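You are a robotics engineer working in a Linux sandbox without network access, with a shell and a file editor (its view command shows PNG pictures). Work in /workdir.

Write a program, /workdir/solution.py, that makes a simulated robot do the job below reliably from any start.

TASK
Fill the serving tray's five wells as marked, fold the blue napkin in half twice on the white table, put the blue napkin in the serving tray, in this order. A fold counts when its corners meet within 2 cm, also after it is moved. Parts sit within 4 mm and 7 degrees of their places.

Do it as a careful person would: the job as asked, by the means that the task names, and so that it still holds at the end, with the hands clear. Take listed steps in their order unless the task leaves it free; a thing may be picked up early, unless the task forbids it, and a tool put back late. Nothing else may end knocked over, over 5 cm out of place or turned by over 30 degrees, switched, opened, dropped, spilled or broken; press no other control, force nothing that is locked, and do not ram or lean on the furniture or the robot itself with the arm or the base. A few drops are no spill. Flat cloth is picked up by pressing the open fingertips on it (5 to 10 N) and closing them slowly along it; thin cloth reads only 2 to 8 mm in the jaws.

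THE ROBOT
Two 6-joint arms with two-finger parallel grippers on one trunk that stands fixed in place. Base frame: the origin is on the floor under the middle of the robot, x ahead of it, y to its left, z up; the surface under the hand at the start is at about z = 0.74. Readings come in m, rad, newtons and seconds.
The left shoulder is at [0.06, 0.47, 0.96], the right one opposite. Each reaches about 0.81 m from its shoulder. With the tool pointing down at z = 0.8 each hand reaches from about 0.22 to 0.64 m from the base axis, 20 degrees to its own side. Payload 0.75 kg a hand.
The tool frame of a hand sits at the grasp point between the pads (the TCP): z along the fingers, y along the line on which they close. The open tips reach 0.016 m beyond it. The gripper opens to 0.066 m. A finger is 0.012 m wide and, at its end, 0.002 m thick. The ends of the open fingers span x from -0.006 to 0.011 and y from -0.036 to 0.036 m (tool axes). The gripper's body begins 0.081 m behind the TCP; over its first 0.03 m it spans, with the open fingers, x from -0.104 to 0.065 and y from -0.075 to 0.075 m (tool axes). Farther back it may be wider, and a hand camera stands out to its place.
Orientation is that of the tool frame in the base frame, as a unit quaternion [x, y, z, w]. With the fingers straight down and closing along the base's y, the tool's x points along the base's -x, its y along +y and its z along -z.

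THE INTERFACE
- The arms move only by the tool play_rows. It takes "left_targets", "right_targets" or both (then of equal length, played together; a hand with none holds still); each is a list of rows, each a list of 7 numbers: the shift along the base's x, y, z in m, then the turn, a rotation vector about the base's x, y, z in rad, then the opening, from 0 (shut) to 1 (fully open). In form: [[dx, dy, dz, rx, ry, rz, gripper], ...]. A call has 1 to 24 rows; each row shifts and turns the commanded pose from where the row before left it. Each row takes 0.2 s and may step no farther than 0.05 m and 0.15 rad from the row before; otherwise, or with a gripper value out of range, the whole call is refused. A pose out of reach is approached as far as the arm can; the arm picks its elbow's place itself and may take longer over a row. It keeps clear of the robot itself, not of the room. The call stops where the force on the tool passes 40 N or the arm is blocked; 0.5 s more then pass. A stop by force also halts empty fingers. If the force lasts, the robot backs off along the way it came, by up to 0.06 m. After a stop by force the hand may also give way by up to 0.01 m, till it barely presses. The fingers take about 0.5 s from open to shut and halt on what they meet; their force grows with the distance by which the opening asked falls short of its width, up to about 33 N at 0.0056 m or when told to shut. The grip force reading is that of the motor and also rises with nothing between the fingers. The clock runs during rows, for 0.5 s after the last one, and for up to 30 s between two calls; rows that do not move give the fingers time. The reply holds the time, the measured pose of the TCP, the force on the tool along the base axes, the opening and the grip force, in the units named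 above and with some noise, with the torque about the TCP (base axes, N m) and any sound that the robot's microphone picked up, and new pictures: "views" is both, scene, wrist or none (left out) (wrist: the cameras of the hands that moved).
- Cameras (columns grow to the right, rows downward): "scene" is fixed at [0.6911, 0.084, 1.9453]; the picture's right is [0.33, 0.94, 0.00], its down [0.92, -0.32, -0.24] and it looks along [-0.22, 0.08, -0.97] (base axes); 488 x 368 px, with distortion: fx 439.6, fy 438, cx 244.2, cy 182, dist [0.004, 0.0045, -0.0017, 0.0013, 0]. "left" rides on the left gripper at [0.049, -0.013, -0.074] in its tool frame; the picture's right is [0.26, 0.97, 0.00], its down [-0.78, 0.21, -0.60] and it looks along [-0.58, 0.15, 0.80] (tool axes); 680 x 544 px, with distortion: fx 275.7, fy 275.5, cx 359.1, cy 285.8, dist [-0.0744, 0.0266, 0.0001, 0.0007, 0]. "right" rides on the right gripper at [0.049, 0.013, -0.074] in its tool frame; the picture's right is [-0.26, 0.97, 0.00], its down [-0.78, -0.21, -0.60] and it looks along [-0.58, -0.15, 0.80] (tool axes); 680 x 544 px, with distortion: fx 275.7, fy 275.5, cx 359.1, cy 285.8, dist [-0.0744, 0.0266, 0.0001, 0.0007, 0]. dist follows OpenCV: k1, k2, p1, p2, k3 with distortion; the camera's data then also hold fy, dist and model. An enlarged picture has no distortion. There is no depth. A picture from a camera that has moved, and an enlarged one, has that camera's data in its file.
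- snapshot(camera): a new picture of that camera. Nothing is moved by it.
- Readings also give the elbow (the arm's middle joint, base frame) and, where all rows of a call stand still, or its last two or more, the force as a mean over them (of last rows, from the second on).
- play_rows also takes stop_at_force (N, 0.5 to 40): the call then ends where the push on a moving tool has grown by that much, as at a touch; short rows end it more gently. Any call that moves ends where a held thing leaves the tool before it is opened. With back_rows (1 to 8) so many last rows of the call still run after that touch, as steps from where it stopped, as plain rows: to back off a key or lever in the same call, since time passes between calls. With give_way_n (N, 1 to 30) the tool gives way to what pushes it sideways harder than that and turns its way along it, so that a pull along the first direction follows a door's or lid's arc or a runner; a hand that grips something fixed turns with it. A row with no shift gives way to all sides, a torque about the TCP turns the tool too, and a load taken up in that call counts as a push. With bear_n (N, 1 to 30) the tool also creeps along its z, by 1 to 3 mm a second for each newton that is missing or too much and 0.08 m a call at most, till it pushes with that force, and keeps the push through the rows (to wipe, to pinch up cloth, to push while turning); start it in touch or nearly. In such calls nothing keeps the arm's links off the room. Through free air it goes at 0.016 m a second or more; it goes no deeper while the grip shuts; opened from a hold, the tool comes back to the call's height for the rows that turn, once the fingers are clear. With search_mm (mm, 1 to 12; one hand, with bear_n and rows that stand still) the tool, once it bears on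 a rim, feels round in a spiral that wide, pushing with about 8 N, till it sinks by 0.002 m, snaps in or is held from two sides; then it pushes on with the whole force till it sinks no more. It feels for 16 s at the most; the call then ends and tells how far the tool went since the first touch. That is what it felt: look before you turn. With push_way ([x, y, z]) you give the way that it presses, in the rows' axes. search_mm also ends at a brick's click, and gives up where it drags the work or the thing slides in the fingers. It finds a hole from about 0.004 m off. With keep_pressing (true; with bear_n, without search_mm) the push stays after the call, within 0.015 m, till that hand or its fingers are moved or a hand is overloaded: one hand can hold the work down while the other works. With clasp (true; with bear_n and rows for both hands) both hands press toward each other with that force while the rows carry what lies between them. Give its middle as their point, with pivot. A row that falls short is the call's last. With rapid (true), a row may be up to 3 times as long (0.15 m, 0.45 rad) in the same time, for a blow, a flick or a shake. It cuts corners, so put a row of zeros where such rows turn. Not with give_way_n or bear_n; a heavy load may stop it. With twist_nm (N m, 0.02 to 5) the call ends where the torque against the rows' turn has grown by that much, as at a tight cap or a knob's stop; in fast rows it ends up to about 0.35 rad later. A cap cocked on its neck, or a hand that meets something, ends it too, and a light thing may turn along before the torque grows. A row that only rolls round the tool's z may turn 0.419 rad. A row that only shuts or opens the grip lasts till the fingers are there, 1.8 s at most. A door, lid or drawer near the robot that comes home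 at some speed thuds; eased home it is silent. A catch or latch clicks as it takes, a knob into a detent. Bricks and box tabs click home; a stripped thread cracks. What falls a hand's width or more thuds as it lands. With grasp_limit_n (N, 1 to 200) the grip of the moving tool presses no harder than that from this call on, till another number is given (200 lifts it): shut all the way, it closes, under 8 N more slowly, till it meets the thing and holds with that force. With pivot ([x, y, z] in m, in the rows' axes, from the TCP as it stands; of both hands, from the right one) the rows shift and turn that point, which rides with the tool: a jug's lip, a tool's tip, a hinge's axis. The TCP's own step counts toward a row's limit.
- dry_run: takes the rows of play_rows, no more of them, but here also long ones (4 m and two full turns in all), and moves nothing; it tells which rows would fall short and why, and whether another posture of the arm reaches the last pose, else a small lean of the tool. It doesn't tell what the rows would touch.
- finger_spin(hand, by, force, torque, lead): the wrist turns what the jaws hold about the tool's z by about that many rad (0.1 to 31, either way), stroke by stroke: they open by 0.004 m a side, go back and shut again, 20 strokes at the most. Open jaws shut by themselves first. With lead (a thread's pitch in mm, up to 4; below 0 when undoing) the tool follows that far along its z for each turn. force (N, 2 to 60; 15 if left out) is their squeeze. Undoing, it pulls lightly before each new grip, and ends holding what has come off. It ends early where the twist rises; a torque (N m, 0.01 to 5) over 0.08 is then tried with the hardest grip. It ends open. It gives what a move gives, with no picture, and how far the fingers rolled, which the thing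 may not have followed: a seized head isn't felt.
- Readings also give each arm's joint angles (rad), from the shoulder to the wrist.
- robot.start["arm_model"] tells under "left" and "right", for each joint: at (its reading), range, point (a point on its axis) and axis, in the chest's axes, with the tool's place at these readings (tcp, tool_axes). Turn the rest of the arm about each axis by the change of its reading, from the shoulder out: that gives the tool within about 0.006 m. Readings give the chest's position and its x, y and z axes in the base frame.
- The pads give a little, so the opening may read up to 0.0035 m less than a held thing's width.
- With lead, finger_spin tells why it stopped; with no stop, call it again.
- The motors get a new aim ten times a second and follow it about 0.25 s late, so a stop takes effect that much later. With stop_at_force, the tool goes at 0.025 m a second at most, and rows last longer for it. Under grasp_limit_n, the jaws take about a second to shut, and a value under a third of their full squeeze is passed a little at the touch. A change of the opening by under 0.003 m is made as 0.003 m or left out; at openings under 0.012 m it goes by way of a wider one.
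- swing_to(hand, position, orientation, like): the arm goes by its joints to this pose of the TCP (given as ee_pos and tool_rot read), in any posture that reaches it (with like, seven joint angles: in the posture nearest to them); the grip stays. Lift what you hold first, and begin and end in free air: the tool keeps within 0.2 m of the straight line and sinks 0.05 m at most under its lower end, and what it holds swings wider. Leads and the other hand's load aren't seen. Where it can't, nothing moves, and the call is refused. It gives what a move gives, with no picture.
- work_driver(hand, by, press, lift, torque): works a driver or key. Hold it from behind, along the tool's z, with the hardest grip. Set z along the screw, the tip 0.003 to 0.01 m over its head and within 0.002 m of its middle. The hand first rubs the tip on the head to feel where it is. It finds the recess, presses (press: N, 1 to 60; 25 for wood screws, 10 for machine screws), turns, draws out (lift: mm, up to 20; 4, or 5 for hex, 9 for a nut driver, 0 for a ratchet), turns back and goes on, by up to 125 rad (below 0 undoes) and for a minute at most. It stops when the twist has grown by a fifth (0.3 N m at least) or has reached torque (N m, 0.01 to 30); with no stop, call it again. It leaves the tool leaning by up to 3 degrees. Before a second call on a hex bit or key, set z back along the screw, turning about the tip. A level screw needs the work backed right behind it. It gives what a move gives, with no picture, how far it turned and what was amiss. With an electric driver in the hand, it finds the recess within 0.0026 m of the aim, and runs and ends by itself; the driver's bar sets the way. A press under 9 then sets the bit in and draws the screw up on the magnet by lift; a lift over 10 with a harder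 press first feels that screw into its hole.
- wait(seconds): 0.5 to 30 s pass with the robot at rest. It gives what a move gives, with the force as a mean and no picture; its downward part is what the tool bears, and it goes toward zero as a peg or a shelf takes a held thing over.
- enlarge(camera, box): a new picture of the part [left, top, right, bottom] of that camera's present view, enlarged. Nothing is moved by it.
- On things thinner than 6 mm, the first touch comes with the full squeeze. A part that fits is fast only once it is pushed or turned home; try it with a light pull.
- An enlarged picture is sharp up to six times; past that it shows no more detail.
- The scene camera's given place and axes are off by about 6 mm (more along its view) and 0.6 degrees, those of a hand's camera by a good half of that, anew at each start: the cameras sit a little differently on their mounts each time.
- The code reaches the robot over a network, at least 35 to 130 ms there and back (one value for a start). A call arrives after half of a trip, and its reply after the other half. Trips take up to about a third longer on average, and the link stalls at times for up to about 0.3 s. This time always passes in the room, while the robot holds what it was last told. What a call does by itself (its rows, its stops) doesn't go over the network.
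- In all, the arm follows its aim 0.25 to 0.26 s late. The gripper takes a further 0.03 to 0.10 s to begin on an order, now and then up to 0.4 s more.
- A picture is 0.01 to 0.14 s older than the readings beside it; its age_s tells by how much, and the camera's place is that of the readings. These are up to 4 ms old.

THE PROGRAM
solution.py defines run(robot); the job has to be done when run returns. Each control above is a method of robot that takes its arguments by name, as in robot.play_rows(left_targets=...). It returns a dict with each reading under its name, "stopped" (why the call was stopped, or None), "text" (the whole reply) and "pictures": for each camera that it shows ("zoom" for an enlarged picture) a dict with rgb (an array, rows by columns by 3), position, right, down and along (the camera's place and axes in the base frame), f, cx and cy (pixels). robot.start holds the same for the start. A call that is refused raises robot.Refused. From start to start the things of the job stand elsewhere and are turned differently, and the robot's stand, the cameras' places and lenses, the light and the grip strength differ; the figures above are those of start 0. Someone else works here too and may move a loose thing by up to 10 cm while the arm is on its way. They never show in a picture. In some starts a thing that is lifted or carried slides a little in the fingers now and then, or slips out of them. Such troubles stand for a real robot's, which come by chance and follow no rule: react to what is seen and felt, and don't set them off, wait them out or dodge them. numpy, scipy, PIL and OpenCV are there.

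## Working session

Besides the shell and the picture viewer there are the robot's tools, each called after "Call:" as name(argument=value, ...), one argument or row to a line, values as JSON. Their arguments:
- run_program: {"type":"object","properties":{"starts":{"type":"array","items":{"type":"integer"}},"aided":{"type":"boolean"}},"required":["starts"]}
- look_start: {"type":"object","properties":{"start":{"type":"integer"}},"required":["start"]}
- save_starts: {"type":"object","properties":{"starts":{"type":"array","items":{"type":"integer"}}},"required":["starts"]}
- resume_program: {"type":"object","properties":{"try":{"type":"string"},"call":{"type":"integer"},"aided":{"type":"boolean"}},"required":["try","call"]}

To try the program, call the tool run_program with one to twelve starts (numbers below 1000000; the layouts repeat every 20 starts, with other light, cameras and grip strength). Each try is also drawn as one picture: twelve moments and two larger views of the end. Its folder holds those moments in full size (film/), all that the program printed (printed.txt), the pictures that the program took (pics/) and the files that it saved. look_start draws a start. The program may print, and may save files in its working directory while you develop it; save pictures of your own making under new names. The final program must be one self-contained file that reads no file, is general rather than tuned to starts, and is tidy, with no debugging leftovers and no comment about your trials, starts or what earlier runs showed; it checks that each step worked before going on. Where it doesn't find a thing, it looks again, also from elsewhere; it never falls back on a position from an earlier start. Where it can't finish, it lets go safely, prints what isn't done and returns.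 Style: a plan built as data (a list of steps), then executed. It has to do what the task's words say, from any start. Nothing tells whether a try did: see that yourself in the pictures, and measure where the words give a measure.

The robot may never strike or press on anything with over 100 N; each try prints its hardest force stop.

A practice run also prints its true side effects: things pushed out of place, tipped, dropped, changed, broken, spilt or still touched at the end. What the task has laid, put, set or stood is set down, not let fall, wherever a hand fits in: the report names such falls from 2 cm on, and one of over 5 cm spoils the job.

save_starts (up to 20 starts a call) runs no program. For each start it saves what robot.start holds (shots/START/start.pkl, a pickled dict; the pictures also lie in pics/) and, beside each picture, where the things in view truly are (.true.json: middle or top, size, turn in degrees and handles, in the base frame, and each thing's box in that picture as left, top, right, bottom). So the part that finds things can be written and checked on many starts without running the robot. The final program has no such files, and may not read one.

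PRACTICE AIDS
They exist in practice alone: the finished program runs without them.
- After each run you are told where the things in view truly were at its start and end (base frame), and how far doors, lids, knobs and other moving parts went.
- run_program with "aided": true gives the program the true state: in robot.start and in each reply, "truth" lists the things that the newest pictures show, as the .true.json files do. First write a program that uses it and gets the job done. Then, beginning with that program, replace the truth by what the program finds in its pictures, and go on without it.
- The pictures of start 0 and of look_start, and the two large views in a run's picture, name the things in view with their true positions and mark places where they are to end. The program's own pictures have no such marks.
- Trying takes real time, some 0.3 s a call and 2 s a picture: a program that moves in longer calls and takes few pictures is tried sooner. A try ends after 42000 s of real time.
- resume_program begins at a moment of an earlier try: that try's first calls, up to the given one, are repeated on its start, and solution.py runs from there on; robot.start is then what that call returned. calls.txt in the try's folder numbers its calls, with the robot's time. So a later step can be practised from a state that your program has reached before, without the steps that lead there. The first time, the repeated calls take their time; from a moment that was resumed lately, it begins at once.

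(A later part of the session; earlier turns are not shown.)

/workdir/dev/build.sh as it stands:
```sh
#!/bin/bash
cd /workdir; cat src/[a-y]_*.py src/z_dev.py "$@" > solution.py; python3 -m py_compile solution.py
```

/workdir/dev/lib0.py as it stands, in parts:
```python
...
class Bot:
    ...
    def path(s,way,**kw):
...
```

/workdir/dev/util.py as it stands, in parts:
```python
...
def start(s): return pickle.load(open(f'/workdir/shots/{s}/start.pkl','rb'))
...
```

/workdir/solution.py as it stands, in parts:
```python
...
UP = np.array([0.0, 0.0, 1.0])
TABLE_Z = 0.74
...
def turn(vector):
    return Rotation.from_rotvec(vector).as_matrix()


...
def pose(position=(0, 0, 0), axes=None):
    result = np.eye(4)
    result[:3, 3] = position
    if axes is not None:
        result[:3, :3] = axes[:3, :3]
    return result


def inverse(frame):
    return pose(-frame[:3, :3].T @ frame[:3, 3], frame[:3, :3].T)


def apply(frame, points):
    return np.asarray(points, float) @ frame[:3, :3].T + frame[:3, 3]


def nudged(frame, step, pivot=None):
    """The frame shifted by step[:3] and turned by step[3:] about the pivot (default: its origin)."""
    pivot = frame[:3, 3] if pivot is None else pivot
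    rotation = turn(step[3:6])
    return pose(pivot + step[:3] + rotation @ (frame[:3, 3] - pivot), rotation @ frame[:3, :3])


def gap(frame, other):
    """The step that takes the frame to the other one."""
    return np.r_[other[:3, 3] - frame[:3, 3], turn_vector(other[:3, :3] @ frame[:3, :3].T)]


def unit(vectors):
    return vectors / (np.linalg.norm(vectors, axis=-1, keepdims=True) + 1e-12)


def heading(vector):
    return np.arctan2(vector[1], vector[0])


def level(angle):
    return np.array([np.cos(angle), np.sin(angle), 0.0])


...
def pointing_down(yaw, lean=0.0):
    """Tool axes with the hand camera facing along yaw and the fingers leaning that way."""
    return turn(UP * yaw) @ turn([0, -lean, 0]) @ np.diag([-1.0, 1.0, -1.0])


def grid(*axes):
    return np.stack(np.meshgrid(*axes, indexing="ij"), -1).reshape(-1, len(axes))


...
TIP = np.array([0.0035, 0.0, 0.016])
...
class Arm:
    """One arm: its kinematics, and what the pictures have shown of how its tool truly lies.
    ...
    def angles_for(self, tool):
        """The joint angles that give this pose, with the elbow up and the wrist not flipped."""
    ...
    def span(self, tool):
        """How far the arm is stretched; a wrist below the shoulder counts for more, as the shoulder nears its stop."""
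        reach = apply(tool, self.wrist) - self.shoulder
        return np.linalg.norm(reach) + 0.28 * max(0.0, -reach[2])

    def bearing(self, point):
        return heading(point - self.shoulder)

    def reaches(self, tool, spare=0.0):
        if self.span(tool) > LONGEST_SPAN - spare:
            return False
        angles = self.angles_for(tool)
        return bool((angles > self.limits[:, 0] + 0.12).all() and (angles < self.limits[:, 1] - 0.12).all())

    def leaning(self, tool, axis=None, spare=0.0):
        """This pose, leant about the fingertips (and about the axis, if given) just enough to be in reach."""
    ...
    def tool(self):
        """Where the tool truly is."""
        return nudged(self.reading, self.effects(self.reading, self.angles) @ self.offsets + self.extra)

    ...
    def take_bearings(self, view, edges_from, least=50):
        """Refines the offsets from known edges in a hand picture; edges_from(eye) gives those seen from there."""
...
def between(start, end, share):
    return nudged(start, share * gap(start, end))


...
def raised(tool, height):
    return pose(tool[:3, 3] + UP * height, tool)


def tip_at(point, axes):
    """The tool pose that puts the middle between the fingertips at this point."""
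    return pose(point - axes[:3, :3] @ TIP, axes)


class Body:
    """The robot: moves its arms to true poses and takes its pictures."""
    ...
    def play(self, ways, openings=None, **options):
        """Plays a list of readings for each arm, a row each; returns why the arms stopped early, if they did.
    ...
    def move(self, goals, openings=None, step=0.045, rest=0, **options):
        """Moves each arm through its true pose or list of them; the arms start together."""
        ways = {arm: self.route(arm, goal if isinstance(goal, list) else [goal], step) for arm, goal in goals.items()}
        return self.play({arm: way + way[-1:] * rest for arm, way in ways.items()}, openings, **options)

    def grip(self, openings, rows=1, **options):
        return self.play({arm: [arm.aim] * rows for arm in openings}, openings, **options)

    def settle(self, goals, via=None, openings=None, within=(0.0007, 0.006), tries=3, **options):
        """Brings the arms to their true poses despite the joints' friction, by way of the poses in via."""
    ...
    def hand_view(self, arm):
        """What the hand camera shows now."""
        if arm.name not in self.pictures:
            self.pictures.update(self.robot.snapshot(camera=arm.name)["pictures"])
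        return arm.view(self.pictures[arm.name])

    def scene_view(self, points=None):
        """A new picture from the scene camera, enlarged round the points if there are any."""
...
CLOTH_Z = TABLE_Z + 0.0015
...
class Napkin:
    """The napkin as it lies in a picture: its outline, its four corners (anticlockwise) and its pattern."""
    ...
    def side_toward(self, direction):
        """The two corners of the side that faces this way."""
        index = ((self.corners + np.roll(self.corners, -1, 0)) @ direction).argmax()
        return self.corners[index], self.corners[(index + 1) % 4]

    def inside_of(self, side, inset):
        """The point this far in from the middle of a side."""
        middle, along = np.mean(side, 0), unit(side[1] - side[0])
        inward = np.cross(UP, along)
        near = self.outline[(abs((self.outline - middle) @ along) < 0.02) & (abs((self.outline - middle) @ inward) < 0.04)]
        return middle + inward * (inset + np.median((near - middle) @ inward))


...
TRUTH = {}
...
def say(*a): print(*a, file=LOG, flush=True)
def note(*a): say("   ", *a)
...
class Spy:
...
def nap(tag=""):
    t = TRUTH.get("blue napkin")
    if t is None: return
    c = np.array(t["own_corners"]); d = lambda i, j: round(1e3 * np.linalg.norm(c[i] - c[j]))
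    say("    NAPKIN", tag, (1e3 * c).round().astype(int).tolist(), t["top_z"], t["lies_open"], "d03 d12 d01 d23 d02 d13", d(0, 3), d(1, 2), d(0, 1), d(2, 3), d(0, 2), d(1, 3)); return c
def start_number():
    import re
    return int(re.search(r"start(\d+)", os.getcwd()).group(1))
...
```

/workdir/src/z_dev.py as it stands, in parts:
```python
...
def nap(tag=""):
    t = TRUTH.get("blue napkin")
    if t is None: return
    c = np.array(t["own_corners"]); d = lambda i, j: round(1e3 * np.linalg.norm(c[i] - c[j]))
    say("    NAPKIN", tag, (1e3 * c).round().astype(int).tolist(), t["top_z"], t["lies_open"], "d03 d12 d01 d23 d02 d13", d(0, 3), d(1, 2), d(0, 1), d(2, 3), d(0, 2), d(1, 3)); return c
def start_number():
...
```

View /workdir/dev/t.png

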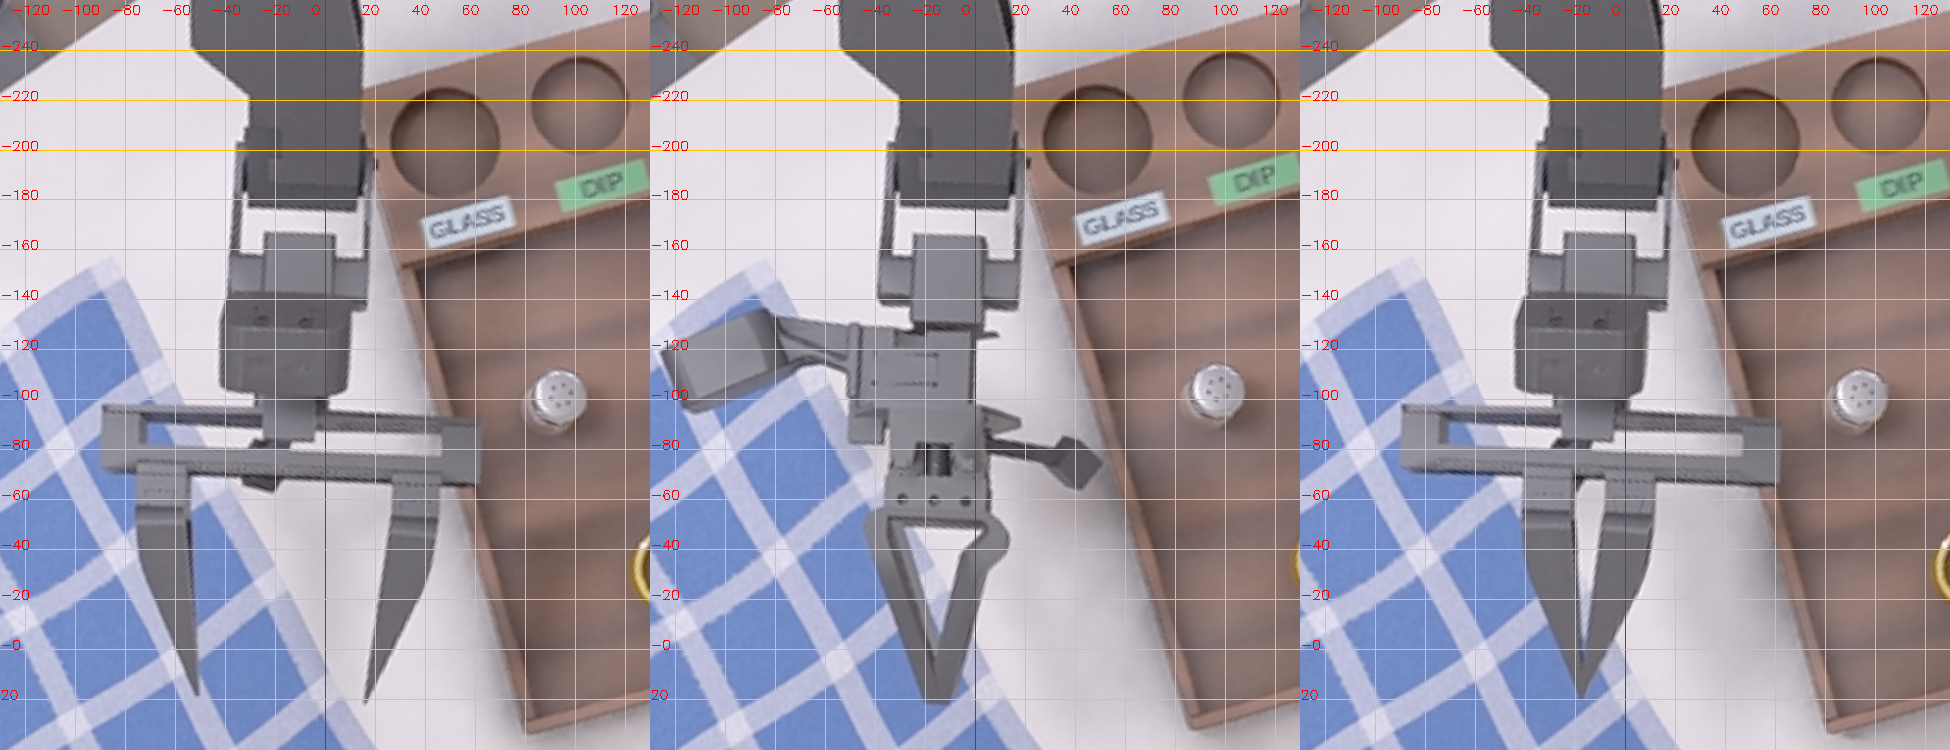

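```bash
cd /workdir && cat > dev/e3.py <<'E'


PARK = {"left": pose([0.24, 0.56, 1.0], pointing_down(0.0)), "right": pose([0.24, -0.50, 1.0], pointing_down(0.0))}
DOWN = [0, 0, -1]
def table_points(low=(0.24, -0.34), high=(0.72, 0.24)):
    return grid([low[0], high[0]], [low[1], high[1]], [TABLE_Z])
def park(body, arms):
    body.move({a: [a.leaning(raised(a.tool @ pose([0, 0, -0.03]), max(0, 0.90 - a.tool[2, 3])), spare=0.01), PARK[a.name]] for a in arms}, step=0.049)
def look(body, tag, height=CLOTH_Z):
    n = Napkin(body.scene_view(table_points()), height); nap(tag)
    note("seen", (1e3 * n.corners[:, :2]).round().tolist(), 1e3 * n.sides, round(n.area / 0.131, 3)); return n
class Grip:
    def __init__(s, tool, opening, inward=None, sweep=0.0, tilt=(0, 0)):
        s.tool, s.opening, s.inward, s.sweep, s.tilt = tool, opening, np.zeros(3) if inward is None else inward, sweep, np.radians(tilt)
    def at(s, share):
        """pose when the fingers have come this share of their way"""
        angle = s.tilt[0] + share * (s.tilt[1] - s.tilt[0])
        return nudged(s.tool, np.r_[s.inward * s.sweep * share * s.opening / 2, angle * np.cross(s.inward, UP)], apply(s.tool, TIP))
def pinch(body, napkin, grips, force, tilt=0.9, hover=0.012, via=None, lift=0.04):
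    body.move({a: (via or {}).get(a, []) + [a.leaning(raised(g.at(0), 0.08))] for a, g in grips.items()}, {a: g.opening for a, g in grips.items()}, rest=1, views="wrist")
    for a in grips: a.take_bearings(body.hand_view(a), lambda eye: napkin.edges)
    goals = {}
    for a, g in grips.items():
        t = g.at(0); out = level(a.bearing(t[:3, 3]))
        goals[a] = nudged(t, np.r_[UP * hover - 0.002 * out, np.radians(tilt) * np.cross(UP, out)], apply(t, TIP))
    body.settle(goals, within=(0.0015, 0.006), tries=3)
    body.grip({a: g.opening for a, g in grips.items()}, rows=10, bear_n=force, push_way=DOWN, views="wrist")
    for a, g in grips.items():
        t = g.at(0); e = gap(t, a.tool); note("pressed", a.name, 1e3 * e[:3], np.degrees(e[3:]))
    ways, widths = {}, {}
    for a, g in grips.items():
        widths[a] = list(np.linspace(g.opening, 0.013, 8)[1:]) + [0.0] * 4
        ways[a] = [raised(nudged(a.aim, gap(g.at(0), g.at(1 - w / g.opening))), 1e-4 * ((i + 1) % 2)) for i, w in enumerate(widths[a])]
    body.play(ways, widths, bear_n=force, push_way=DOWN, views="wrist")
    for a, g in grips.items():
        e = gap(g.at(1), a.tool); note("closed", a.name, 1e3 * e[:3], np.degrees(e[3:]), "WIDTH", round(a.width * 1e3, 1))
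    body.move({a: raised(a.tool, lift) for a in grips}, step=0.02, rest=1, views="wrist")
    for a in grips: a.aim = a.reading
    return all(a.width > 0.0012 for a in grips)
def carry(body, spots, origin, end, length, roll, extra=0.03, over=0.0, brush=None, ratio=1.15):
    rel = {a: inverse(origin) @ t for a, t in spots.items()}
    def at(frame): return {a: a.leaning(frame @ rel[a]) for a in spots}
    def go(frames, step, **k):
        poses = [at(f) for f in frames]; body.move({a: [p[a] for p in poses] for a in spots}, step=step, **k)
    def back(d, h, r=0.0): return end @ pose([-d, 0, h], turn([0, r, 0]))
    run = ratio * length + extra
    top = raised(origin, length + 0.012 + over); start = back(run, length + 0.012 + over)
    go([raised(origin, 0.1), top] + [between(top, start, k / 4) for k in range(1, 5)], 0.025, rest=2, views="both"); nap("hanging")
    go([back(run - 0.01, length - 0.012), back(run / 2, length / 2), back(extra, 0.022, roll), back(0, 0.012, roll)], 0.02, rest=1)
    for a in spots: a.aim = a.reading
    go([back(0, 0.014, roll)], 0.02, rest=1, views="both"); nap("laid")
    for a in spots: a.aim = a.reading
    body.grip({a: 0.014 for a in spots})
    if brush is None:
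        go([back(-0.022, 0.018, roll), back(-0.03, 0.05, roll / 2), back(-0.02, 0.1)], 0.015, views="wrist")
    else:
        body.move({a: [nudged(a.tool, np.r_[0.02 * brush[a] + 0.004 * UP, 0, 0, 0]), nudged(a.tool, np.r_[0.03 * brush[a] + 0.04 * UP, 0, 0, 0])] for a in spots}, step=0.015, views="wrist")
def flat(point, yaw): return pose([point[0], point[1], TABLE_Z], turn(UP * yaw))
def outer_corner(n, corner, axes):
    near = n.outline[np.linalg.norm(n.outline - corner, axis=1) < 0.03] - corner
    return corner + sum(axis * (near @ axis).max() for axis in axes)
def edge_along(n, point, direction):
    """where the outline crosses the ray"""
    rel = n.outline - point; hit = rel[(abs(rel @ np.cross(UP, direction)) < 0.012) & (rel @ direction > 0)]
    return point + direction * np.median(hit @ direction)
def run(robot):
    try: trial(robot)
    except Trouble as t: say("TROUBLE", t)
def trial(robot):
    s = start_number(); body = Body(Spy(robot)); L, R = body.left, body.right
    far_v, near_v, force2, mode3 = [
        ((0.05, 1, (4, 8)), (0.045, 0.5, (4, 6)), 5, (0.05, 1, (5, 9))),
        ((0.05, 0, (4, 4)), (0.045, 0, (4, 4)), 5, (0.05, 0, (5, 5))),
        ((0.064, 1, (3, 8)), (0.05, 1, (4, 6)), 5, (0.064, 1, (4, 8))),
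        ((0.04, 1, (5, 10)), (0.04, 1, (5, 8)), 5, (0.045, 1, (6, 9))),
        ((0.05, 0.5, (6, 6)), (0.045, 0.5, (6, 6)), 5, (0.05, 0.5, (8, 8))),
        ("along", (0.045, 0.5, (4, 6)), 5, (0.064, 0.5, (5, 5))),
        ((0.05, 1, (2, 2)), (0.045, 1, (2, 2)), 5, (0.05, 1, (3, 3))),
        ((0.064, 0.5, (4, 4)), (0.05, 0.5, (4, 4)), 5, (0.064, 0, (5, 5))),
        ((0.05, 1, (8, 12)), (0.045, 1, (8, 10)), 5, (0.05, 1, (10, 12))),
        ("along", (0.045, 0, (4, 4)), 9, (0.05, 0.5, (5, 5))),
        ((0.05, 0.5, (3, 8)), (0.045, 0.5, (4, 6)), 3, (0.05, 0.5, (5, 9))),
        ((0.05, 1, (4, 8)), (0.045, 0.5, (4, 6)), 10, (0.05, 1, (5, 9)))][s % 20]
    say("VARIANT", far_v, near_v, force2, mode3)
    park(body, (L, R)); n = look(body, "start"); opening = 0.047
    pts = {L: n.inside_of(n.side_toward(level(np.pi / 2)), 0.018), R: n.inside_of(n.side_toward(level(-np.pi / 2)), 0.018)}
    across = heading(pts[R] - pts[L]); spots = {}
    for a, yaw in ((L, across), (R, across + np.pi)):
        t = tip_at(pts[a], pointing_down(yaw)); spots[a] = a.leaning(t, t[:3, 1], 0.006)
    if not pinch(body, n, {a: Grip(t, opening) for a, t in spots.items()}, 4): return say("FAILED pinch 1")
    carry(body, spots, flat((pts[L] + pts[R]) / 2, across - np.pi / 2), flat((0.32, -0.05), np.pi), 0.181 - opening / 2, np.radians(15))
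    park(body, (L, R)); n = look(body, "fold1", TABLE_Z + 0.003)
    right, left = n.side_toward(level(0)); u = unit(left - right); f = np.cross(u, UP)
    right, left = outer_corner(n, right, (f, -u)), outer_corner(n, left, (f, u)); u = unit(left - right); f = np.cross(u, UP)
    centre = (left + right) / 2 - 0.09 * f; far, near = edge_along(n, centre, f), edge_along(n, centre, -f); yaw = heading(f); lean = np.radians(25)
    note("midline", 1e3 * near, 1e3 * far, np.degrees(yaw))
    o, sweep, tilt = near_v; grips = {L: Grip(tip_at(near + f * (o / 2 - 0.006), pointing_down(yaw - np.pi / 2, lean)), o, f, sweep, tilt)}
    if far_v == "along": grips[R] = Grip(tip_at(far - f * 0.02, pointing_down(yaw)), 0.064)
    else:
        o, sweep, tilt = far_v; grips[R] = Grip(tip_at(far - f * (o / 2 - 0.006), pointing_down(yaw + np.pi / 2, lean)), o, -f, sweep, tilt)
    note("spans", *[round(a.span(g.at(0)), 3) for a, g in grips.items()])
    ok = pinch(body, n, grips, force2)
    body.scene_view(table_points()); nap("pinched")
    if not ok: return say("FAILED pinch 2")
    spots = {a: pose(g.at(1)[:3, 3], g.tool) for a, g in grips.items()}
    mid = sum(apply(t, TIP) for t in spots.values()) / 2
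    carry(body, spots, flat(mid, yaw + np.pi / 2), flat((0.39, 0.045), np.pi / 2), 0.172, 0.0, extra=0.02, brush={L: level(np.pi), R: level(0)}, ratio=1.05)
    park(body, (L, R)); n = look(body, "fold2", TABLE_Z + 0.006)
    c = np.array(TRUTH["blue napkin"]["own_corners"]); worst = np.linalg.norm(c[:, None] - c, axis=2).max(); say("WORST", round(1e3 * worst))
    if worst > 0.045: return
    side = n.side_toward(level(np.pi / 2)); out = np.cross(unit(side[1] - side[0]), UP); edge = n.inside_of(side, 0.0)
    o, sweep, tilt = mode3; g = Grip(tip_at(edge - out * (o / 2 - 0.006), pointing_down(heading(out) - np.pi / 2)), o, -out, sweep, tilt)
    if not pinch(body, n, {L: g}, 5): return say("FAILED pinch 3")
    t = pose(g.at(1)[:3, 3], g.tool)
    carry(body, {L: t}, flat(apply(t, TIP), heading(out)), flat((0.34, 0.06), np.pi), 0.165, 0.0, extra=0.02, over=0.04, ratio=1.05)
    park(body, (L,)); look(body, "moved", TABLE_Z + 0.006)
    c = np.array(TRUTH["blue napkin"]["own_corners"]); worst = np.linalg.norm(c[:, None] - c, axis=2).max(); say("WORST", round(1e3 * worst))
E
dev/build.sh dev/e3.py && python3 - <<'E'
import sys; sys.path.insert(0,'/workdir'); sys.path.insert(0,'/workdir/dev')
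from solution import *
from util import start
st=start(0); L,R=Arm('left',st),Arm('right',st)
f=level(0)
g=Grip(tip_at(np.array([0.48,-0.05,0.74]),pointing_down(np.pi/2,np.radians(25))),0.05,-f,1,(4,8))
for sh in (0,1):
    w=0.05*(1-sh); print([ (1e3*apply(g.at(sh),TIP+[0,s*w/2,0])).round(1) for s in (-1,1)])
for a,x,yaw in ((L,0.33,-np.pi/2),(R,0.45,np.pi/2)):
    for y,z in ((-0.155,0.925),(-0.05,0.74),(-0.05,0.82),(0.045,0.75),(0.045,0.8)):
        t=tip_at(np.array([x,y,z]),pointing_down(yaw,np.radians(25))); t2=a.leaning(t)
        print(a.name,y,z,round(a.span(t),3),np.degrees(gap(t,t2)[3:]),a.reaches(t2),np.degrees(a.angles_for(t2)))
E
```

```text
[array([504.9, -50. , 738.3]), array([455.1, -50. , 741.7])]
[array([455., -50., 740.]), array([455., -50., 740.])]
left -0.155 0.925 0.622 [-9.4668 -4.0918 -0.    ] True [ 63.097   49.6424  41.2518  13.8389  56.996  -32.0875]
left -0.05 0.74 0.516 [0. 0. 0.] True [ 57.9807  49.0468  76.5895  22.9459  35.0235 -48.7143]
left -0.05 0.82 0.513 [0. 0. 0.] True [ 57.981   40.5375  75.6567  18.8424  43.853  -43.4179]
left 0.045 0.75 0.436 [0. 0. 0.] True [ 51.2805  36.5427 100.2557  34.7282  27.6011 -67.6151]
left 0.045 0.8 0.433 [0. 0. 0.] True [ 51.2811  30.1035  99.884   28.6459  33.4067 -60.5665]
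right -0.155 0.925 0.48 [0. 0. 0.] True [ 30.2149  21.8143  86.5192  24.6649  60.8782 -69.9354]
right -0.05 0.74 0.519 [0. 0. 0.] True [ 40.4132  49.544   75.5141  28.7676  41.8729 -69.0856]
right -0.05 0.82 0.516 [0. 0. 0.] True [ 40.414   41.0928  74.5701  24.6863  50.2726 -63.2208]
right 0.045 0.75 0.582 [0. 0. 0.] True [ 47.5967  63.0142  45.6517  20.5396  54.1776 -52.0436]
right 0.045 0.8 0.58 [0. 0. 0.] True [ 47.5969  58.3974  44.9855  19.3528  59.144  -49.8863]
```

Call:
run_program(
  starts=[0,1,2,3,4,5,6,7,8,9,10,11],
  aided=true,
)

```text
start 0: the program ran to its end; ended at 70 s after 29 calls; force stops 0; side effects: tt napkin is still touched; picture: runs/012_start0/film.png
truly, at the start (base frame, m): serving tray middle [0.568, 0.34, 0.756], turned 86.0 degrees; juice glass middle [0.585, 0.424, 0.786], turned 86.0 degrees; green dip pot middle [0.676, 0.372, 0.769], turned 86.0 degrees; yellow butter pot middle [0.668, 0.272, 0.767], turned 86.0 degrees; white salt shaker middle [0.571, 0.245, 0.773], turned 86.0 degrees; black pepper shaker middle [0.578, 0.329, 0.773], turned 86.0 degrees; blue napkin middle [0.445, -0.02, 0.74], its own corners [[0.261, 0.169, 0.741], [0.259, -0.194, 0.741], [0.62, -0.203, 0.741], [0.622, 0.161, 0.741]], 100% lying open; white table top [0.52, 0.13, 0.74], turned -90.0 degrees; serving tray top [0.61, 0.337, 0.746], turned 86.0 degrees
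truly, at the end (base frame, m): serving tray middle [0.568, 0.34, 0.756], turned 86.0 degrees; juice glass middle [0.585, 0.424, 0.786], turned 86.0 degrees; green dip pot middle [0.676, 0.372, 0.769], turned 86.0 degrees; yellow butter pot middle [0.668, 0.272, 0.767], turned 86.0 degrees; white salt shaker middle [0.571, 0.245, 0.773], turned 86.0 degrees; black pepper shaker middle [0.578, 0.329, 0.773], turned 86.0 degrees; blue napkin middle [0.358, -0.008, 0.75], its own corners [[0.349, -0.018, 0.741], [0.259, -0.122, 0.742], [0.477, -0.11, 0.741], [0.467, -0.036, 0.741]], 34% lying open; white table top [0.52, 0.13, 0.74], turned -90.0 degrees; serving tray top [0.61, 0.337, 0.746], turned 86.0 degrees

start 1: the program ran to its end; ended at 78 s after 29 calls; force stops 0; side effects: none; picture: runs/012_start1/film.png
truly, at the start (base frame, m): serving tray middle [0.503, 0.396, 0.756], turned -98.0 degrees; juice glass middle [0.481, 0.313, 0.786], turned -98.0 degrees; green dip pot middle [0.393, 0.371, 0.769], turned -98.0 degrees; yellow butter pot middle [0.407, 0.47, 0.767], turned -98.0 degrees; white salt shaker middle [0.506, 0.492, 0.773], turned -98.0 degrees; black pepper shaker middle [0.494, 0.407, 0.773], turned -98.0 degrees; blue napkin middle [0.485, -0.081, 0.74], its own corners [[0.329, 0.131, 0.741], [0.28, -0.227, 0.741], [0.633, -0.286, 0.741], [0.685, 0.074, 0.741]], 100% lying open; white table top [0.52, 0.13, 0.74], turned -90.0 degrees; serving tray top [0.462, 0.402, 0.746], turned -98.0 degrees
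truly, at the end (base frame, m): serving tray middle [0.503, 0.396, 0.756], turned -98.0 degrees; juice glass middle [0.481, 0.313, 0.786], turned -98.0 degrees; green dip pot middle [0.393, 0.371, 0.769], turned -98.0 degrees; yellow butter pot middle [0.407, 0.47, 0.767], turned -98.0 degrees; white salt shaker middle [0.506, 0.492, 0.773], turned -98.0 degrees; black pepper shaker middle [0.494, 0.407, 0.773], turned -98.0 degrees; blue napkin middle [0.364, -0.02, 0.75], its own corners [[0.323, 0.009, 0.741], [0.294, -0.122, 0.741], [0.498, -0.113, 0.741], [0.482, -0.063, 0.741]], 37% lying open; white table top [0.52, 0.13, 0.74], turned -90.0 degrees; serving tray top [0.462, 0.402, 0.746], turned -98.0 degrees

start 2: the program ran to its end; ended at 74 s after 30 calls; force stops 0; side effects: none; picture: runs/012_start2/film.png
truly, at the start (base frame, m): serving tray middle [0.565, 0.343, 0.756], turned -88.0 degrees; juice glass middle [0.557, 0.258, 0.786], turned -88.0 degrees; green dip pot middle [0.461, 0.3, 0.769], turned -88.0 degrees; yellow butter pot middle [0.458, 0.4, 0.767], turned -88.0 degrees; white salt shaker middle [0.552, 0.438, 0.773], turned -88.0 degrees; black pepper shaker middle [0.554, 0.353, 0.773], turned -88.0 degrees; blue napkin middle [0.442, -0.074, 0.74], its own corners [[0.27, 0.125, 0.741], [0.247, -0.237, 0.741], [0.606, -0.266, 0.741], [0.628, 0.096, 0.741]], 100% lying open; white table top [0.52, 0.13, 0.74], turned -90.0 degrees; serving tray top [0.523, 0.342, 0.746], turned -88.0 degrees
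truly, at the end (base frame, m): serving tray middle [0.565, 0.343, 0.756], turned -88.0 degrees; juice glass middle [0.557, 0.258, 0.786], turned -88.0 degrees; green dip pot middle [0.461, 0.3, 0.769], turned -88.0 degrees; yellow butter pot middle [0.458, 0.4, 0.767], turned -88.0 degrees; white salt shaker middle [0.552, 0.438, 0.773], turned -88.0 degrees; black pepper shaker middle [0.554, 0.353, 0.773], turned -88.0 degrees; blue napkin middle [0.389, -0.01, 0.751], its own corners [[0.439, -0.009, 0.741], [0.463, -0.104, 0.741], [0.472, -0.106, 0.741], [0.454, -0.039, 0.762]], 26% lying open; white table top [0.52, 0.13, 0.74], turned -90.0 degrees; serving tray top [0.523, 0.342, 0.746], turned -88.0 degrees; yellow screw cap middle [0.28, -0.493, 0.757], turned 0.0 degrees; red screw cap middle [0.28, -0.428, 0.757], turned 0.0 degrees; blue screw cap middle [0.28, -0.558, 0.757], turned 0.0 degrees; white dripper middle [0.355, -0.501, 0.76], turned 0.0 degrees; white dripper middle [0.355, -0.453, 0.76], turned 0.0 degrees; white dripper middle [0.355, -0.549, 0.76], turned 0.0 degrees; dripper stand middle [0.355, -0.525, 0.748], turned -90.0 degrees

start 3: the program ran to its end; ended at 55 s after 23 calls; force stops 0; side effects: tt napkin is still touched; picture: runs/012_start3/film.png
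truly, at the start (base frame, m): serving tray middle [0.558, 0.372, 0.756], turned -77.0 degrees; juice glass middle [0.567, 0.287, 0.786], turned -77.0 degrees; green dip pot middle [0.464, 0.31, 0.769], turned -77.0 degrees; yellow butter pot middle [0.442, 0.408, 0.767], turned -77.0 degrees; white salt shaker middle [0.527, 0.463, 0.773], turned -77.0 degrees; black pepper shaker middle [0.546, 0.38, 0.773], turned -77.0 degrees; blue napkin middle [0.495, -0.02, 0.74], its own corners [[0.311, 0.169, 0.741], [0.309, -0.194, 0.741], [0.67, -0.203, 0.741], [0.672, 0.161, 0.741]], 100% lying open; white table top [0.57, 0.13, 0.74], turned -90.0 degrees; serving tray top [0.517, 0.363, 0.746], turned -77.0 degrees
truly, at the end (base frame, m): serving tray middle [0.558, 0.372, 0.756], turned -77.0 degrees; juice glass middle [0.567, 0.287, 0.786], turned -77.0 degrees; green dip pot middle [0.464, 0.31, 0.769], turned -77.0 degrees; yellow butter pot middle [0.442, 0.408, 0.767], turned -77.0 degrees; white salt shaker middle [0.527, 0.463, 0.773], turned -77.0 degrees; black pepper shaker middle [0.546, 0.38, 0.773], turned -77.0 degrees; blue napkin middle [0.401, -0.034, 0.744], its own corners [[0.48, 0.153, 0.741], [0.486, -0.204, 0.741], [0.488, -0.209, 0.742], [0.482, 0.142, 0.742]], 47% lying open; white table top [0.57, 0.13, 0.74], turned -90.0 degrees; serving tray top [0.517, 0.363, 0.746], turned -77.0 degrees; red screw cap middle [0.33, -0.428, 0.757], turned 0.0 degrees; white dripper middle [0.405, -0.453, 0.76], turned 0.0 degrees

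start 4: the program ran to its end; ended at 57 s after 24 calls; force stops 0; side effects: tt napkin is still touched; picture: runs/012_start4/film.png
truly, at the start (base frame, m): serving tray middle [0.465, 0.354, 0.756], turned -94.0 degrees; juice glass middle [0.45, 0.27, 0.786], turned -94.0 degrees; green dip pot middle [0.358, 0.321, 0.769], turned -94.0 degrees; yellow butter pot middle [0.364, 0.421, 0.767], turned -94.0 degrees; white salt shaker middle [0.461, 0.45, 0.773], turned -94.0 degrees; black pepper shaker middle [0.456, 0.365, 0.773], turned -94.0 degrees; blue napkin middle [0.477, -0.009, 0.74], its own corners [[0.269, 0.152, 0.741], [0.318, -0.206, 0.741], [0.675, -0.165, 0.741], [0.626, 0.194, 0.741]], 100% lying open; white table top [0.57, 0.13, 0.74], turned -90.0 degrees; serving tray top [0.424, 0.357, 0.746], turned -94.0 degrees
truly, at the end (base frame, m): serving tray middle [0.465, 0.354, 0.756], turned -94.0 degrees; juice glass middle [0.45, 0.27, 0.786], turned -94.0 degrees; green dip pot middle [0.358, 0.321, 0.769], turned -94.0 degrees; yellow butter pot middle [0.364, 0.421, 0.767], turned -94.0 degrees; white salt shaker middle [0.461, 0.45, 0.773], turned -94.0 degrees; black pepper shaker middle [0.456, 0.365, 0.773], turned -94.0 degrees; blue napkin middle [0.387, -0.049, 0.743], its own corners [[0.467, 0.138, 0.741], [0.47, -0.221, 0.741], [0.469, -0.227, 0.741], [0.47, 0.126, 0.742]], 50% lying open; white table top [0.57, 0.13, 0.74], turned -90.0 degrees; serving tray top [0.424, 0.357, 0.746], turned -94.0 degrees; red screw cap middle [0.33, -0.428, 0.757], turned 0.0 degrees; white dripper middle [0.405, -0.453, 0.76], turned 0.0 degrees; yellow screw cap middle [0.33, -0.493, 0.757], turned 0.0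 degrees; white dripper middle [0.405, -0.501, 0.76], turned 0.0 degrees

start 5: the program ran to its end; ended at 75 s after 30 calls; force stops 0; side effects: tt napkin is still touched; picture: runs/012_start5/film.png
truly, at the start (base frame, m): serving tray middle [0.476, 0.392, 0.756], turned 81.0 degrees; juice glass middle [0.499, 0.475, 0.786], turned 81.0 degrees; green dip pot middle [0.586, 0.416, 0.769], turned 81.0 degrees; yellow butter pot middle [0.57, 0.317, 0.767], turned 81.0 degrees; white salt shaker middle [0.471, 0.297, 0.773], turned 81.0 degrees; black pepper shaker middle [0.484, 0.381, 0.773], turned 81.0 degrees; blue napkin middle [0.479, -0.053, 0.74], its own corners [[0.296, 0.136, 0.741], [0.293, -0.227, 0.741], [0.653, -0.236, 0.741], [0.656, 0.127, 0.741]], 100% lying open; white table top [0.57, 0.13, 0.74], turned -90.0 degrees; serving tray top [0.517, 0.386, 0.746], turned 81.0 degrees
truly, at the end (base frame, m): serving tray middle [0.476, 0.392, 0.756], turned 81.0 degrees; juice glass middle [0.499, 0.475, 0.786], turned 81.0 degrees; green dip pot middle [0.586, 0.416, 0.769], turned 81.0 degrees; yellow butter pot middle [0.57, 0.317, 0.767], turned 81.0 degrees; white salt shaker middle [0.471, 0.297, 0.773], turned 81.0 degrees; black pepper shaker middle [0.484, 0.381, 0.773], turned 81.0 degrees; blue napkin middle [0.223, -0.522, 0.807], its own corners [[0.203, -0.448, 0.617], [0.2, -0.626, 0.633], [0.222, -0.44, 0.851], [0.243, -0.47, 0.844]], 16% lying open; white table top [0.57, 0.13, 0.74], turned -90.0 degrees; serving tray top [0.517, 0.386, 0.746], turned 81.0 degrees; yellow screw cap middle [0.33, -0.493, 0.757], turned 0.0 degrees; blue screw cap middle [0.33, -0.558, 0.757], turned 0.0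 degrees; red screw cap middle [0.33, -0.428, 0.757], turned 0.0 degrees; green screw cap middle [0.33, -0.623, 0.757], turned 0.0 degrees; white dripper middle [0.405, -0.501, 0.76], turned 0.0 degrees; white dripper middle [0.405, -0.549, 0.76], turned 0.0 degrees; white dripper middle [0.405, -0.453, 0.76], turned 0.0 degrees

start 6: the program ran to its end; ended at 76 s after 31 calls; force stops 0; side effects: none; picture: runs/012_start6/film.png
truly, at the start (base frame, m): serving tray middle [0.495, 0.377, 0.756], turned -93.0 degrees; juice glass middle [0.481, 0.293, 0.786], turned -93.0 degrees; green dip pot middle [0.388, 0.342, 0.769], turned -93.0 degrees; yellow butter pot middle [0.392, 0.442, 0.767], turned -93.0 degrees; white salt shaker middle [0.489, 0.472, 0.773], turned -93.0 degrees; black pepper shaker middle [0.485, 0.387, 0.773], turned -93.0 degrees; blue napkin middle [0.468, 0.057, 0.741], its own corners [[0.271, 0.231, 0.741], [0.298, -0.131, 0.741], [0.656, -0.11, 0.741], [0.628, 0.22, 0.777]], 100% lying open; white table top [0.52, 0.18, 0.74], turned -90.0 degrees; serving tray top [0.453, 0.379, 0.746], turned -93.0 degrees; red screw cap middle [0.28, -0.378, 0.757], turned 0.0 degrees
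truly, at the end (base frame, m): serving tray middle [0.495, 0.377, 0.756], turned -93.0 degrees; juice glass middle [0.481, 0.293, 0.786], turned -93.0 degrees; green dip pot middle [0.388, 0.342, 0.769], turned -93.0 degrees; yellow butter pot middle [0.392, 0.442, 0.767], turned -93.0 degrees; white salt shaker middle [0.489, 0.472, 0.773], turned -93.0 degrees; black pepper shaker middle [0.485, 0.387, 0.773], turned -93.0 degrees; blue napkin middle [0.353, -0.006, 0.753], its own corners [[0.342, -0.046, 0.741], [0.382, -0.151, 0.746], [0.445, -0.106, 0.741], [0.443, -0.014, 0.741]], 29% lying open; white table top [0.52, 0.18, 0.74], turned -90.0 degrees; serving tray top [0.453, 0.379, 0.746], turned -93.0 degrees; blue screw cap middle [0.28, -0.508, 0.757], turned 0.0 degrees; yellow screw cap middle [0.28, -0.443, 0.757], turned 0.0 degrees; green screw cap middle [0.28, -0.573, 0.757], turned 0.0 degrees; red screw cap middle [0.28, -0.378, 0.757], turned 0.0 degrees; white dripper middle [0.355, -0.499, 0.76], turned 0.0 degrees; white dripper middle [0.355, -0.451, 0.76], turned 0.0 degrees; white dripper middle [0.355, -0.547, 0.76], turned 0.0 degrees

start 7: the program ran to its end; ended at 68 s after 29 calls; force stops 0; side effects: none; picture: runs/012_start7/film.png
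truly, at the start (base frame, m): serving tray middle [0.461, 0.385, 0.756], turned 177.0 degrees; juice glass middle [0.377, 0.399, 0.786], turned 177.0 degrees; green dip pot middle [0.427, 0.492, 0.769], turned 177.0 degrees; yellow butter pot middle [0.526, 0.487, 0.767], turned 177.0 degrees; white salt shaker middle [0.557, 0.39, 0.773], turned 177.0 degrees; black pepper shaker middle [0.472, 0.394, 0.773], turned 177.0 degrees; blue napkin middle [0.481, -0.078, 0.74], its own corners [[0.306, 0.119, 0.741], [0.288, -0.244, 0.741], [0.647, -0.268, 0.741], [0.665, 0.094, 0.741]], 100% lying open; white table top [0.57, 0.13, 0.74], turned -90.0 degrees; serving tray top [0.463, 0.426, 0.746], turned 177.0 degrees
truly, at the end (base frame, m): serving tray middle [0.461, 0.385, 0.756], turned 177.0 degrees; juice glass middle [0.377, 0.399, 0.786], turned 177.0 degrees; green dip pot middle [0.427, 0.492, 0.769], turned 177.0 degrees; yellow butter pot middle [0.526, 0.487, 0.767], turned 177.0 degrees; white salt shaker middle [0.557, 0.39, 0.773], turned 177.0 degrees; black pepper shaker middle [0.472, 0.394, 0.773], turned 177.0 degrees; blue napkin middle [0.359, -0.016, 0.751], its own corners [[0.341, -0.011, 0.741], [0.299, -0.096, 0.741], [0.486, -0.099, 0.741], [0.483, -0.041, 0.741]], 32% lying open; white table top [0.57, 0.13, 0.74], turned -90.0 degrees

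start 8: the program ran to its end; ended at 58 s after 24 calls; force stops 0; side effects: tt napkin is still touched; picture: runs/012_start8/film.png
truly, at the start (base frame, m): serving tray middle [0.453, 0.354, 0.756], turned -94.0 degrees; juice glass middle [0.437, 0.27, 0.786], turned -94.0 degrees; green dip pot middle [0.346, 0.321, 0.769], turned -94.0 degrees; yellow butter pot middle [0.352, 0.421, 0.767], turned -94.0 degrees; white salt shaker middle [0.449, 0.45, 0.773], turned -94.0 degrees; black pepper shaker middle [0.444, 0.365, 0.773], turned -94.0 degrees; blue napkin middle [0.424, -0.084, 0.74], its own corners [[0.265, 0.126, 0.741], [0.219, -0.234, 0.741], [0.575, -0.287, 0.741], [0.621, 0.074, 0.741]], 100% lying open; white table top [0.52, 0.08, 0.74], turned -90.0 degrees; serving tray top [0.412, 0.357, 0.746], turned -94.0 degrees
truly, at the end (base frame, m): serving tray middle [0.453, 0.354, 0.756], turned -94.0 degrees; juice glass middle [0.437, 0.27, 0.786], turned -94.0 degrees; green dip pot middle [0.346, 0.321, 0.769], turned -94.0 degrees; yellow butter pot middle [0.352, 0.421, 0.767], turned -94.0 degrees; white salt shaker middle [0.449, 0.45, 0.773], turned -94.0 degrees; black pepper shaker middle [0.444, 0.365, 0.773], turned -94.0 degrees; blue napkin middle [0.406, -0.048, 0.744], its own corners [[0.486, 0.14, 0.741], [0.488, -0.218, 0.741], [0.488, -0.226, 0.741], [0.49, 0.126, 0.742]], 48% lying open; white table top [0.52, 0.08, 0.74], turned -90.0 degrees; serving tray top [0.412, 0.357, 0.746], turned -94.0 degrees; red screw cap middle [0.28, -0.478, 0.757], turned 0.0 degrees

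start 9: the program ran to its end; ended at 49 s after 18 calls; force stops 0; side effects: none; picture: runs/012_start9/film.png
truly, at the start (base frame, m): serving tray middle [0.446, 0.347, 0.756], turned -91.0 degrees; juice glass middle [0.434, 0.262, 0.786], turned -91.0 degrees; green dip pot middle [0.34, 0.309, 0.769], turned -91.0 degrees; yellow butter pot middle [0.342, 0.409, 0.767], turned -91.0 degrees; white salt shaker middle [0.438, 0.442, 0.773], turned -91.0 degrees; black pepper shaker middle [0.436, 0.357, 0.773], turned -91.0 degrees; blue napkin middle [0.462, -0.107, 0.74], its own corners [[0.293, 0.095, 0.741], [0.264, -0.267, 0.741], [0.623, -0.302, 0.741], [0.651, 0.06, 0.741]], 100% lying open; white table top [0.52, 0.08, 0.74], turned -90.0 degrees; serving tray top [0.405, 0.348, 0.746], turned -91.0 degrees
truly, at the end (base frame, m): serving tray middle [0.446, 0.347, 0.756], turned -91.0 degrees; juice glass middle [0.434, 0.262, 0.786], turned -91.0 degrees; green dip pot middle [0.34, 0.309, 0.769], turned -91.0 degrees; yellow butter pot middle [0.342, 0.409, 0.767], turned -91.0 degrees; white salt shaker middle [0.438, 0.442, 0.773], turned -91.0 degrees; black pepper shaker middle [0.436, 0.357, 0.773], turned -91.0 degrees; blue napkin middle [0.397, -0.045, 0.741], its own corners [[0.477, 0.146, 0.741], [0.47, -0.202, 0.741], [0.483, -0.227, 0.741], [0.481, 0.136, 0.741]], 54% lying open; white table top [0.52, 0.08, 0.74], turned -90.0 degrees; serving tray top [0.405, 0.348, 0.746], turned -91.0 degrees

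start 10: the program ran to its end; ended at 74 s after 26 calls; force stops 0; side effects: tt napkin is still touched; picture: runs/012_start10/film.png
truly, at the start (base frame, m): serving tray middle [0.608, 0.373, 0.756], turned -12.0 degrees; juice glass middle [0.69, 0.347, 0.786], turned -12.0 degrees; green dip pot middle [0.627, 0.263, 0.769], turned -12.0 degrees; yellow butter pot middle [0.529, 0.283, 0.767], turned -12.0 degrees; white salt shaker middle [0.513, 0.383, 0.773], turned -12.0 degrees; black pepper shaker middle [0.597, 0.366, 0.773], turned -12.0 degrees; blue napkin middle [0.506, -0.069, 0.74], its own corners [[0.336, 0.132, 0.741], [0.309, -0.229, 0.741], [0.667, -0.263, 0.741], [0.695, 0.099, 0.741]], 100% lying open; white table top [0.57, 0.13, 0.74], turned -90.0 degrees; serving tray top [0.6, 0.333, 0.746], turned -12.0 degrees
truly, at the end (base frame, m): serving tray middle [0.608, 0.373, 0.756], turned -12.0 degrees; juice glass middle [0.69, 0.347, 0.786], turned -12.0 degrees; green dip pot middle [0.627, 0.263, 0.769], turned -12.0 degrees; yellow butter pot middle [0.529, 0.283, 0.767], turned -12.0 degrees; white salt shaker middle [0.513, 0.383, 0.773], turned -12.0 degrees; black pepper shaker middle [0.597, 0.366, 0.773], turned -12.0 degrees; blue napkin middle [0.367, -0.009, 0.751], its own corners [[0.324, 0.023, 0.741], [0.318, -0.11, 0.741], [0.502, -0.106, 0.741], [0.505, -0.02, 0.741]], 37% lying open; white table top [0.57, 0.13, 0.74], turned -90.0 degrees; serving tray top [0.6, 0.333, 0.746], turned -12.0 degrees

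start 11: the program ran to its end; ended at 75 s after 31 calls; force stops 0; side effects: none; picture: runs/012_start11/film.png
truly, at the start (base frame, m): serving tray middle [0.527, 0.384, 0.756], turned 85.0 degrees; juice glass middle [0.544, 0.468, 0.786], turned 85.0 degrees; green dip pot middle [0.635, 0.415, 0.769], turned 85.0 degrees; yellow butter pot middle [0.627, 0.316, 0.767], turned 85.0 degrees; white salt shaker middle [0.529, 0.289, 0.773], turned 85.0 degrees; black pepper shaker middle [0.536, 0.373, 0.773], turned 85.0 degrees; blue napkin middle [0.467, -0.003, 0.74], its own corners [[0.259, 0.158, 0.741], [0.308, -0.202, 0.741], [0.665, -0.159, 0.741], [0.616, 0.201, 0.741]], 100% lying open; white table top [0.52, 0.18, 0.74], turned -90.0 degrees; serving tray top [0.569, 0.381, 0.746], turned 85.0 degrees
truly, at the end (base frame, m): serving tray middle [0.527, 0.384, 0.756], turned 85.0 degrees; juice glass middle [0.544, 0.468, 0.786], turned 85.0 degrees; green dip pot middle [0.635, 0.415, 0.769], turned 85.0 degrees; yellow butter pot middle [0.627, 0.316, 0.767], turned 85.0 degrees; white salt shaker middle [0.529, 0.289, 0.773], turned 85.0 degrees; black pepper shaker middle [0.536, 0.373, 0.773], turned 85.0 degrees; blue napkin middle [0.35, -0.044, 0.75], its own corners [[0.316, -0.081, 0.741], [0.368, -0.147, 0.743], [0.462, -0.147, 0.741], [0.458, 0.009, 0.741]], 34% lying open; white table top [0.52, 0.18, 0.74], turned -90.0 degrees; serving tray top [0.569, 0.381, 0.746], turned 85.0 degrees; blue screw cap middle [0.28, -0.508, 0.757], turned 0.0 degrees; green screw cap middle [0.28, -0.573, 0.757], turned 0.0 degrees; yellow screw cap middle [0.28, -0.443, 0.757], turned 0.0 degrees; white dripper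 middle [0.355, -0.499, 0.76], turned 0.0 degrees; white dripper middle [0.355, -0.547, 0.76], turned 0.0 degrees; white dripper middle [0.355, -0.451, 0.76], turned 0.0 degrees; red screw cap middle [0.28, -0.378, 0.757], turned 0.0 degrees
```

```bash
cd /workdir; for s in 0 1 2 3 4 5 6 7 8 9 10 11; do echo "== $s"; grep -hE "VARIANT|WIDTH|FAILED|TROUBLE|WORST|NAPKIN (fold|moved)|reach|force" runs/012_start$s/log.txt | sed -E 's/closed (left|right) .*WIDTH/\1/; s/\[\[.*\]\]//; s/d03 d12 d01 d23 d02 d13//' | tr -s ' ' | tr '\n' ';' | cut -c1-600; echo; done
```

```text
== 0
VARIANT (0.05, 1, (4, 8)) (0.045, 0.5, (4, 6)) 5 (0.05, 1, (5, 9)); left 2.3; right 2.3; NAPKIN fold1 0.754 0.53 9 9 363 363 371 355; left 1.9; right 2.3;[29] t=70.3 (1412) | l [312.6 51.6 777.9] F[ 6.2 -5.1 -5.4] T[ 6. 3. -21.] w13.7 | r [456. 43.6 773.4] F[-12. -12.7 3.4] T[ 6. -6. 6.] w13.7 right hand out of reach, approached as far as the arm can: row 2 (row 2: joint 2 at its end (1 is at the shoulder); short by 0.009 m and 0.0 rad) ;TROUBLE a pose is out of the arm's reach;

== 1
VARIANT (0.05, 0, (4, 4)) (0.045, 0, (4, 4)) 5 (0.05, 0, (5, 5)); left 1.8; right 3.6; NAPKIN fold1 0.755 0.53 9 9 362 363 371 354; left 2.2; right 1.8;[29] t=78.0 (1550) | l [274.1 44. 772.4] F[ 5. -7.3 -5.7] T[ 8. 0. -16.] w14.0 | r [505. 24.5 778.5] F[-12.2 -13.3 3.1] T[ 8. -8. 5.] w13.8 right hand out of reach, approached as far as the arm can: row 3 (row 3: joint 2 at its end (1 is at the shoulder); short by 0.015 m and 0.017 rad) ;TROUBLE a pose is out of the arm's reach;

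== 2
VARIANT (0.064, 1, (3, 8)) (0.05, 1, (4, 6)) 5 (0.064, 1, (4, 8)); left 2.4; right 2.4; NAPKIN fold1 0.755 0.54 9 11 361 363 372 352; left 1.8; right 5.9; NAPKIN fold2 0.778 0.26 40 9 98 72 102 69;WORST 102;

== 3
VARIANT (0.04, 1, (5, 10)) (0.04, 1, (5, 8)) 5 (0.045, 1, (6, 9)); left 2.3; right 2.3; NAPKIN fold1 0.755 0.54 8 8 363 363 371 355; left 1.6; right 3.0;FAILED pinch 2;

== 4
VARIANT (0.05, 0.5, (6, 6)) (0.045, 0.5, (6, 6)) 5 (0.05, 0.5, (8, 8)); left 1.7; right 2.2; NAPKIN fold1 0.755 0.53 8 9 363 363 371 355; left 1.7; right 0.0;FAILED pinch 2;

== 5
VARIANT along (0.045, 0.5, (4, 6)) 5 (0.064, 0.5, (5, 5)); left 2.3; right 2.3; NAPKIN fold1 0.754 0.53 9 9 363 364 372 355; left 2.3; right 9.9;TROUBLE the napkin is not in sight;

== 6
VARIANT (0.05, 1, (2, 2)) (0.045, 1, (2, 2)) 5 (0.05, 1, (3, 3)); left 2.4; right 1.9; NAPKIN fold1 0.755 0.53 8 6 364 361 369 356; left 7.7; right 1.9; NAPKIN fold2 0.796 0.29 106 78 112 92 119 150;WORST 150;

== 7
VARIANT (0.064, 0.5, (4, 4)) (0.05, 0.5, (4, 4)) 5 (0.064, 0, (5, 5)); left 1.6; right 1.6; NAPKIN fold1 0.754 0.54 11 10 363 363 373 353; left 2.0; right 3.6;[29] t=68.2 (1378) | l [307.3 50.7 813.4] F[ 5.1 -6. -5.1] T[-8. -9. -6.] w14.0 | r [469.3 41.2 794. ] F[-6.6 -6.3 -1.4] T[ 9. -5. 8.] w14.0 right hand out of reach, approached as far as the arm can: row 5 (row 5: joint 2 at its end (1 is at the shoulder); short by 0.007 m and 0.0 rad) ;TROUBLE a pose is out of the arm's reach;

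== 8
VARIANT (0.05, 1, (8, 12)) (0.045, 1, (8, 10)) 5 (0.05, 1, (10, 12)); left 3.0; right 3.0; NAPKIN fold1 0.754 0.53 10 9 363 363 372 354; left 1.9; right 4.6;FAILED pinch 2;

== 9
VARIANT along (0.045, 0, (4, 4)) 9 (0.05, 0.5, (5, 5)); left 2.5; right 2.8; NAPKIN fold1 0.754 0.54 11 28 348 363 373 338;[18] t=48.5 (888) | l [318.4 -29.4 780.2] F[ 0.4 -0.5 3.3] T[11. 2. 3.] w43.4 | r [469.2 -46.5 785.9] F[-11.6 -10. 1.8] T[ 0. -5. -10.] w63.9 right hand out of reach, approached as far as the arm can: row 2 (row 2: joint 2 at its end (1 is at the shoulder); short by 0.005 m and 0.017 rad) ;TROUBLE a pose is out of the arm's reach;

== 10
VARIANT (0.05, 0.5, (3, 8)) (0.045, 0.5, (4, 6)) 3 (0.05, 0.5, (5, 9)); left 2.0; right 2.0; NAPKIN fold1 0.755 0.54 15 8 364 358 372 350; left 2.0; right 2.4;[26] t=74.2 (1381) | l [325.9 45.8 777.3] F[ 5.7 -8.3 -4.7] T[ 5. 14. -1.] w2.0 | r [459.9 35.6 790.9] F[-12.7 -13.7 1.9] T[11. -2. 5.] w2.4 right hand out of reach, approached as far as the arm can: row 16 (row 16: joint 2 at its end (1 is at the shoulder); short by 0.011 m and 0.0 rad) ;TROUBLE a pose is out of the arm's reach;

== 11
VARIANT (0.05, 1, (4, 8)) (0.045, 0.5, (4, 6)) 10 (0.05, 1, (5, 9)); left 1.8; right 2.2; NAPKIN fold1 0.755 0.53 10 9 363 362 372 353; left 2.2; right 8.8; NAPKIN fold2 0.781 0.34 168 94 84 156 160 180;WORST 180;
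```

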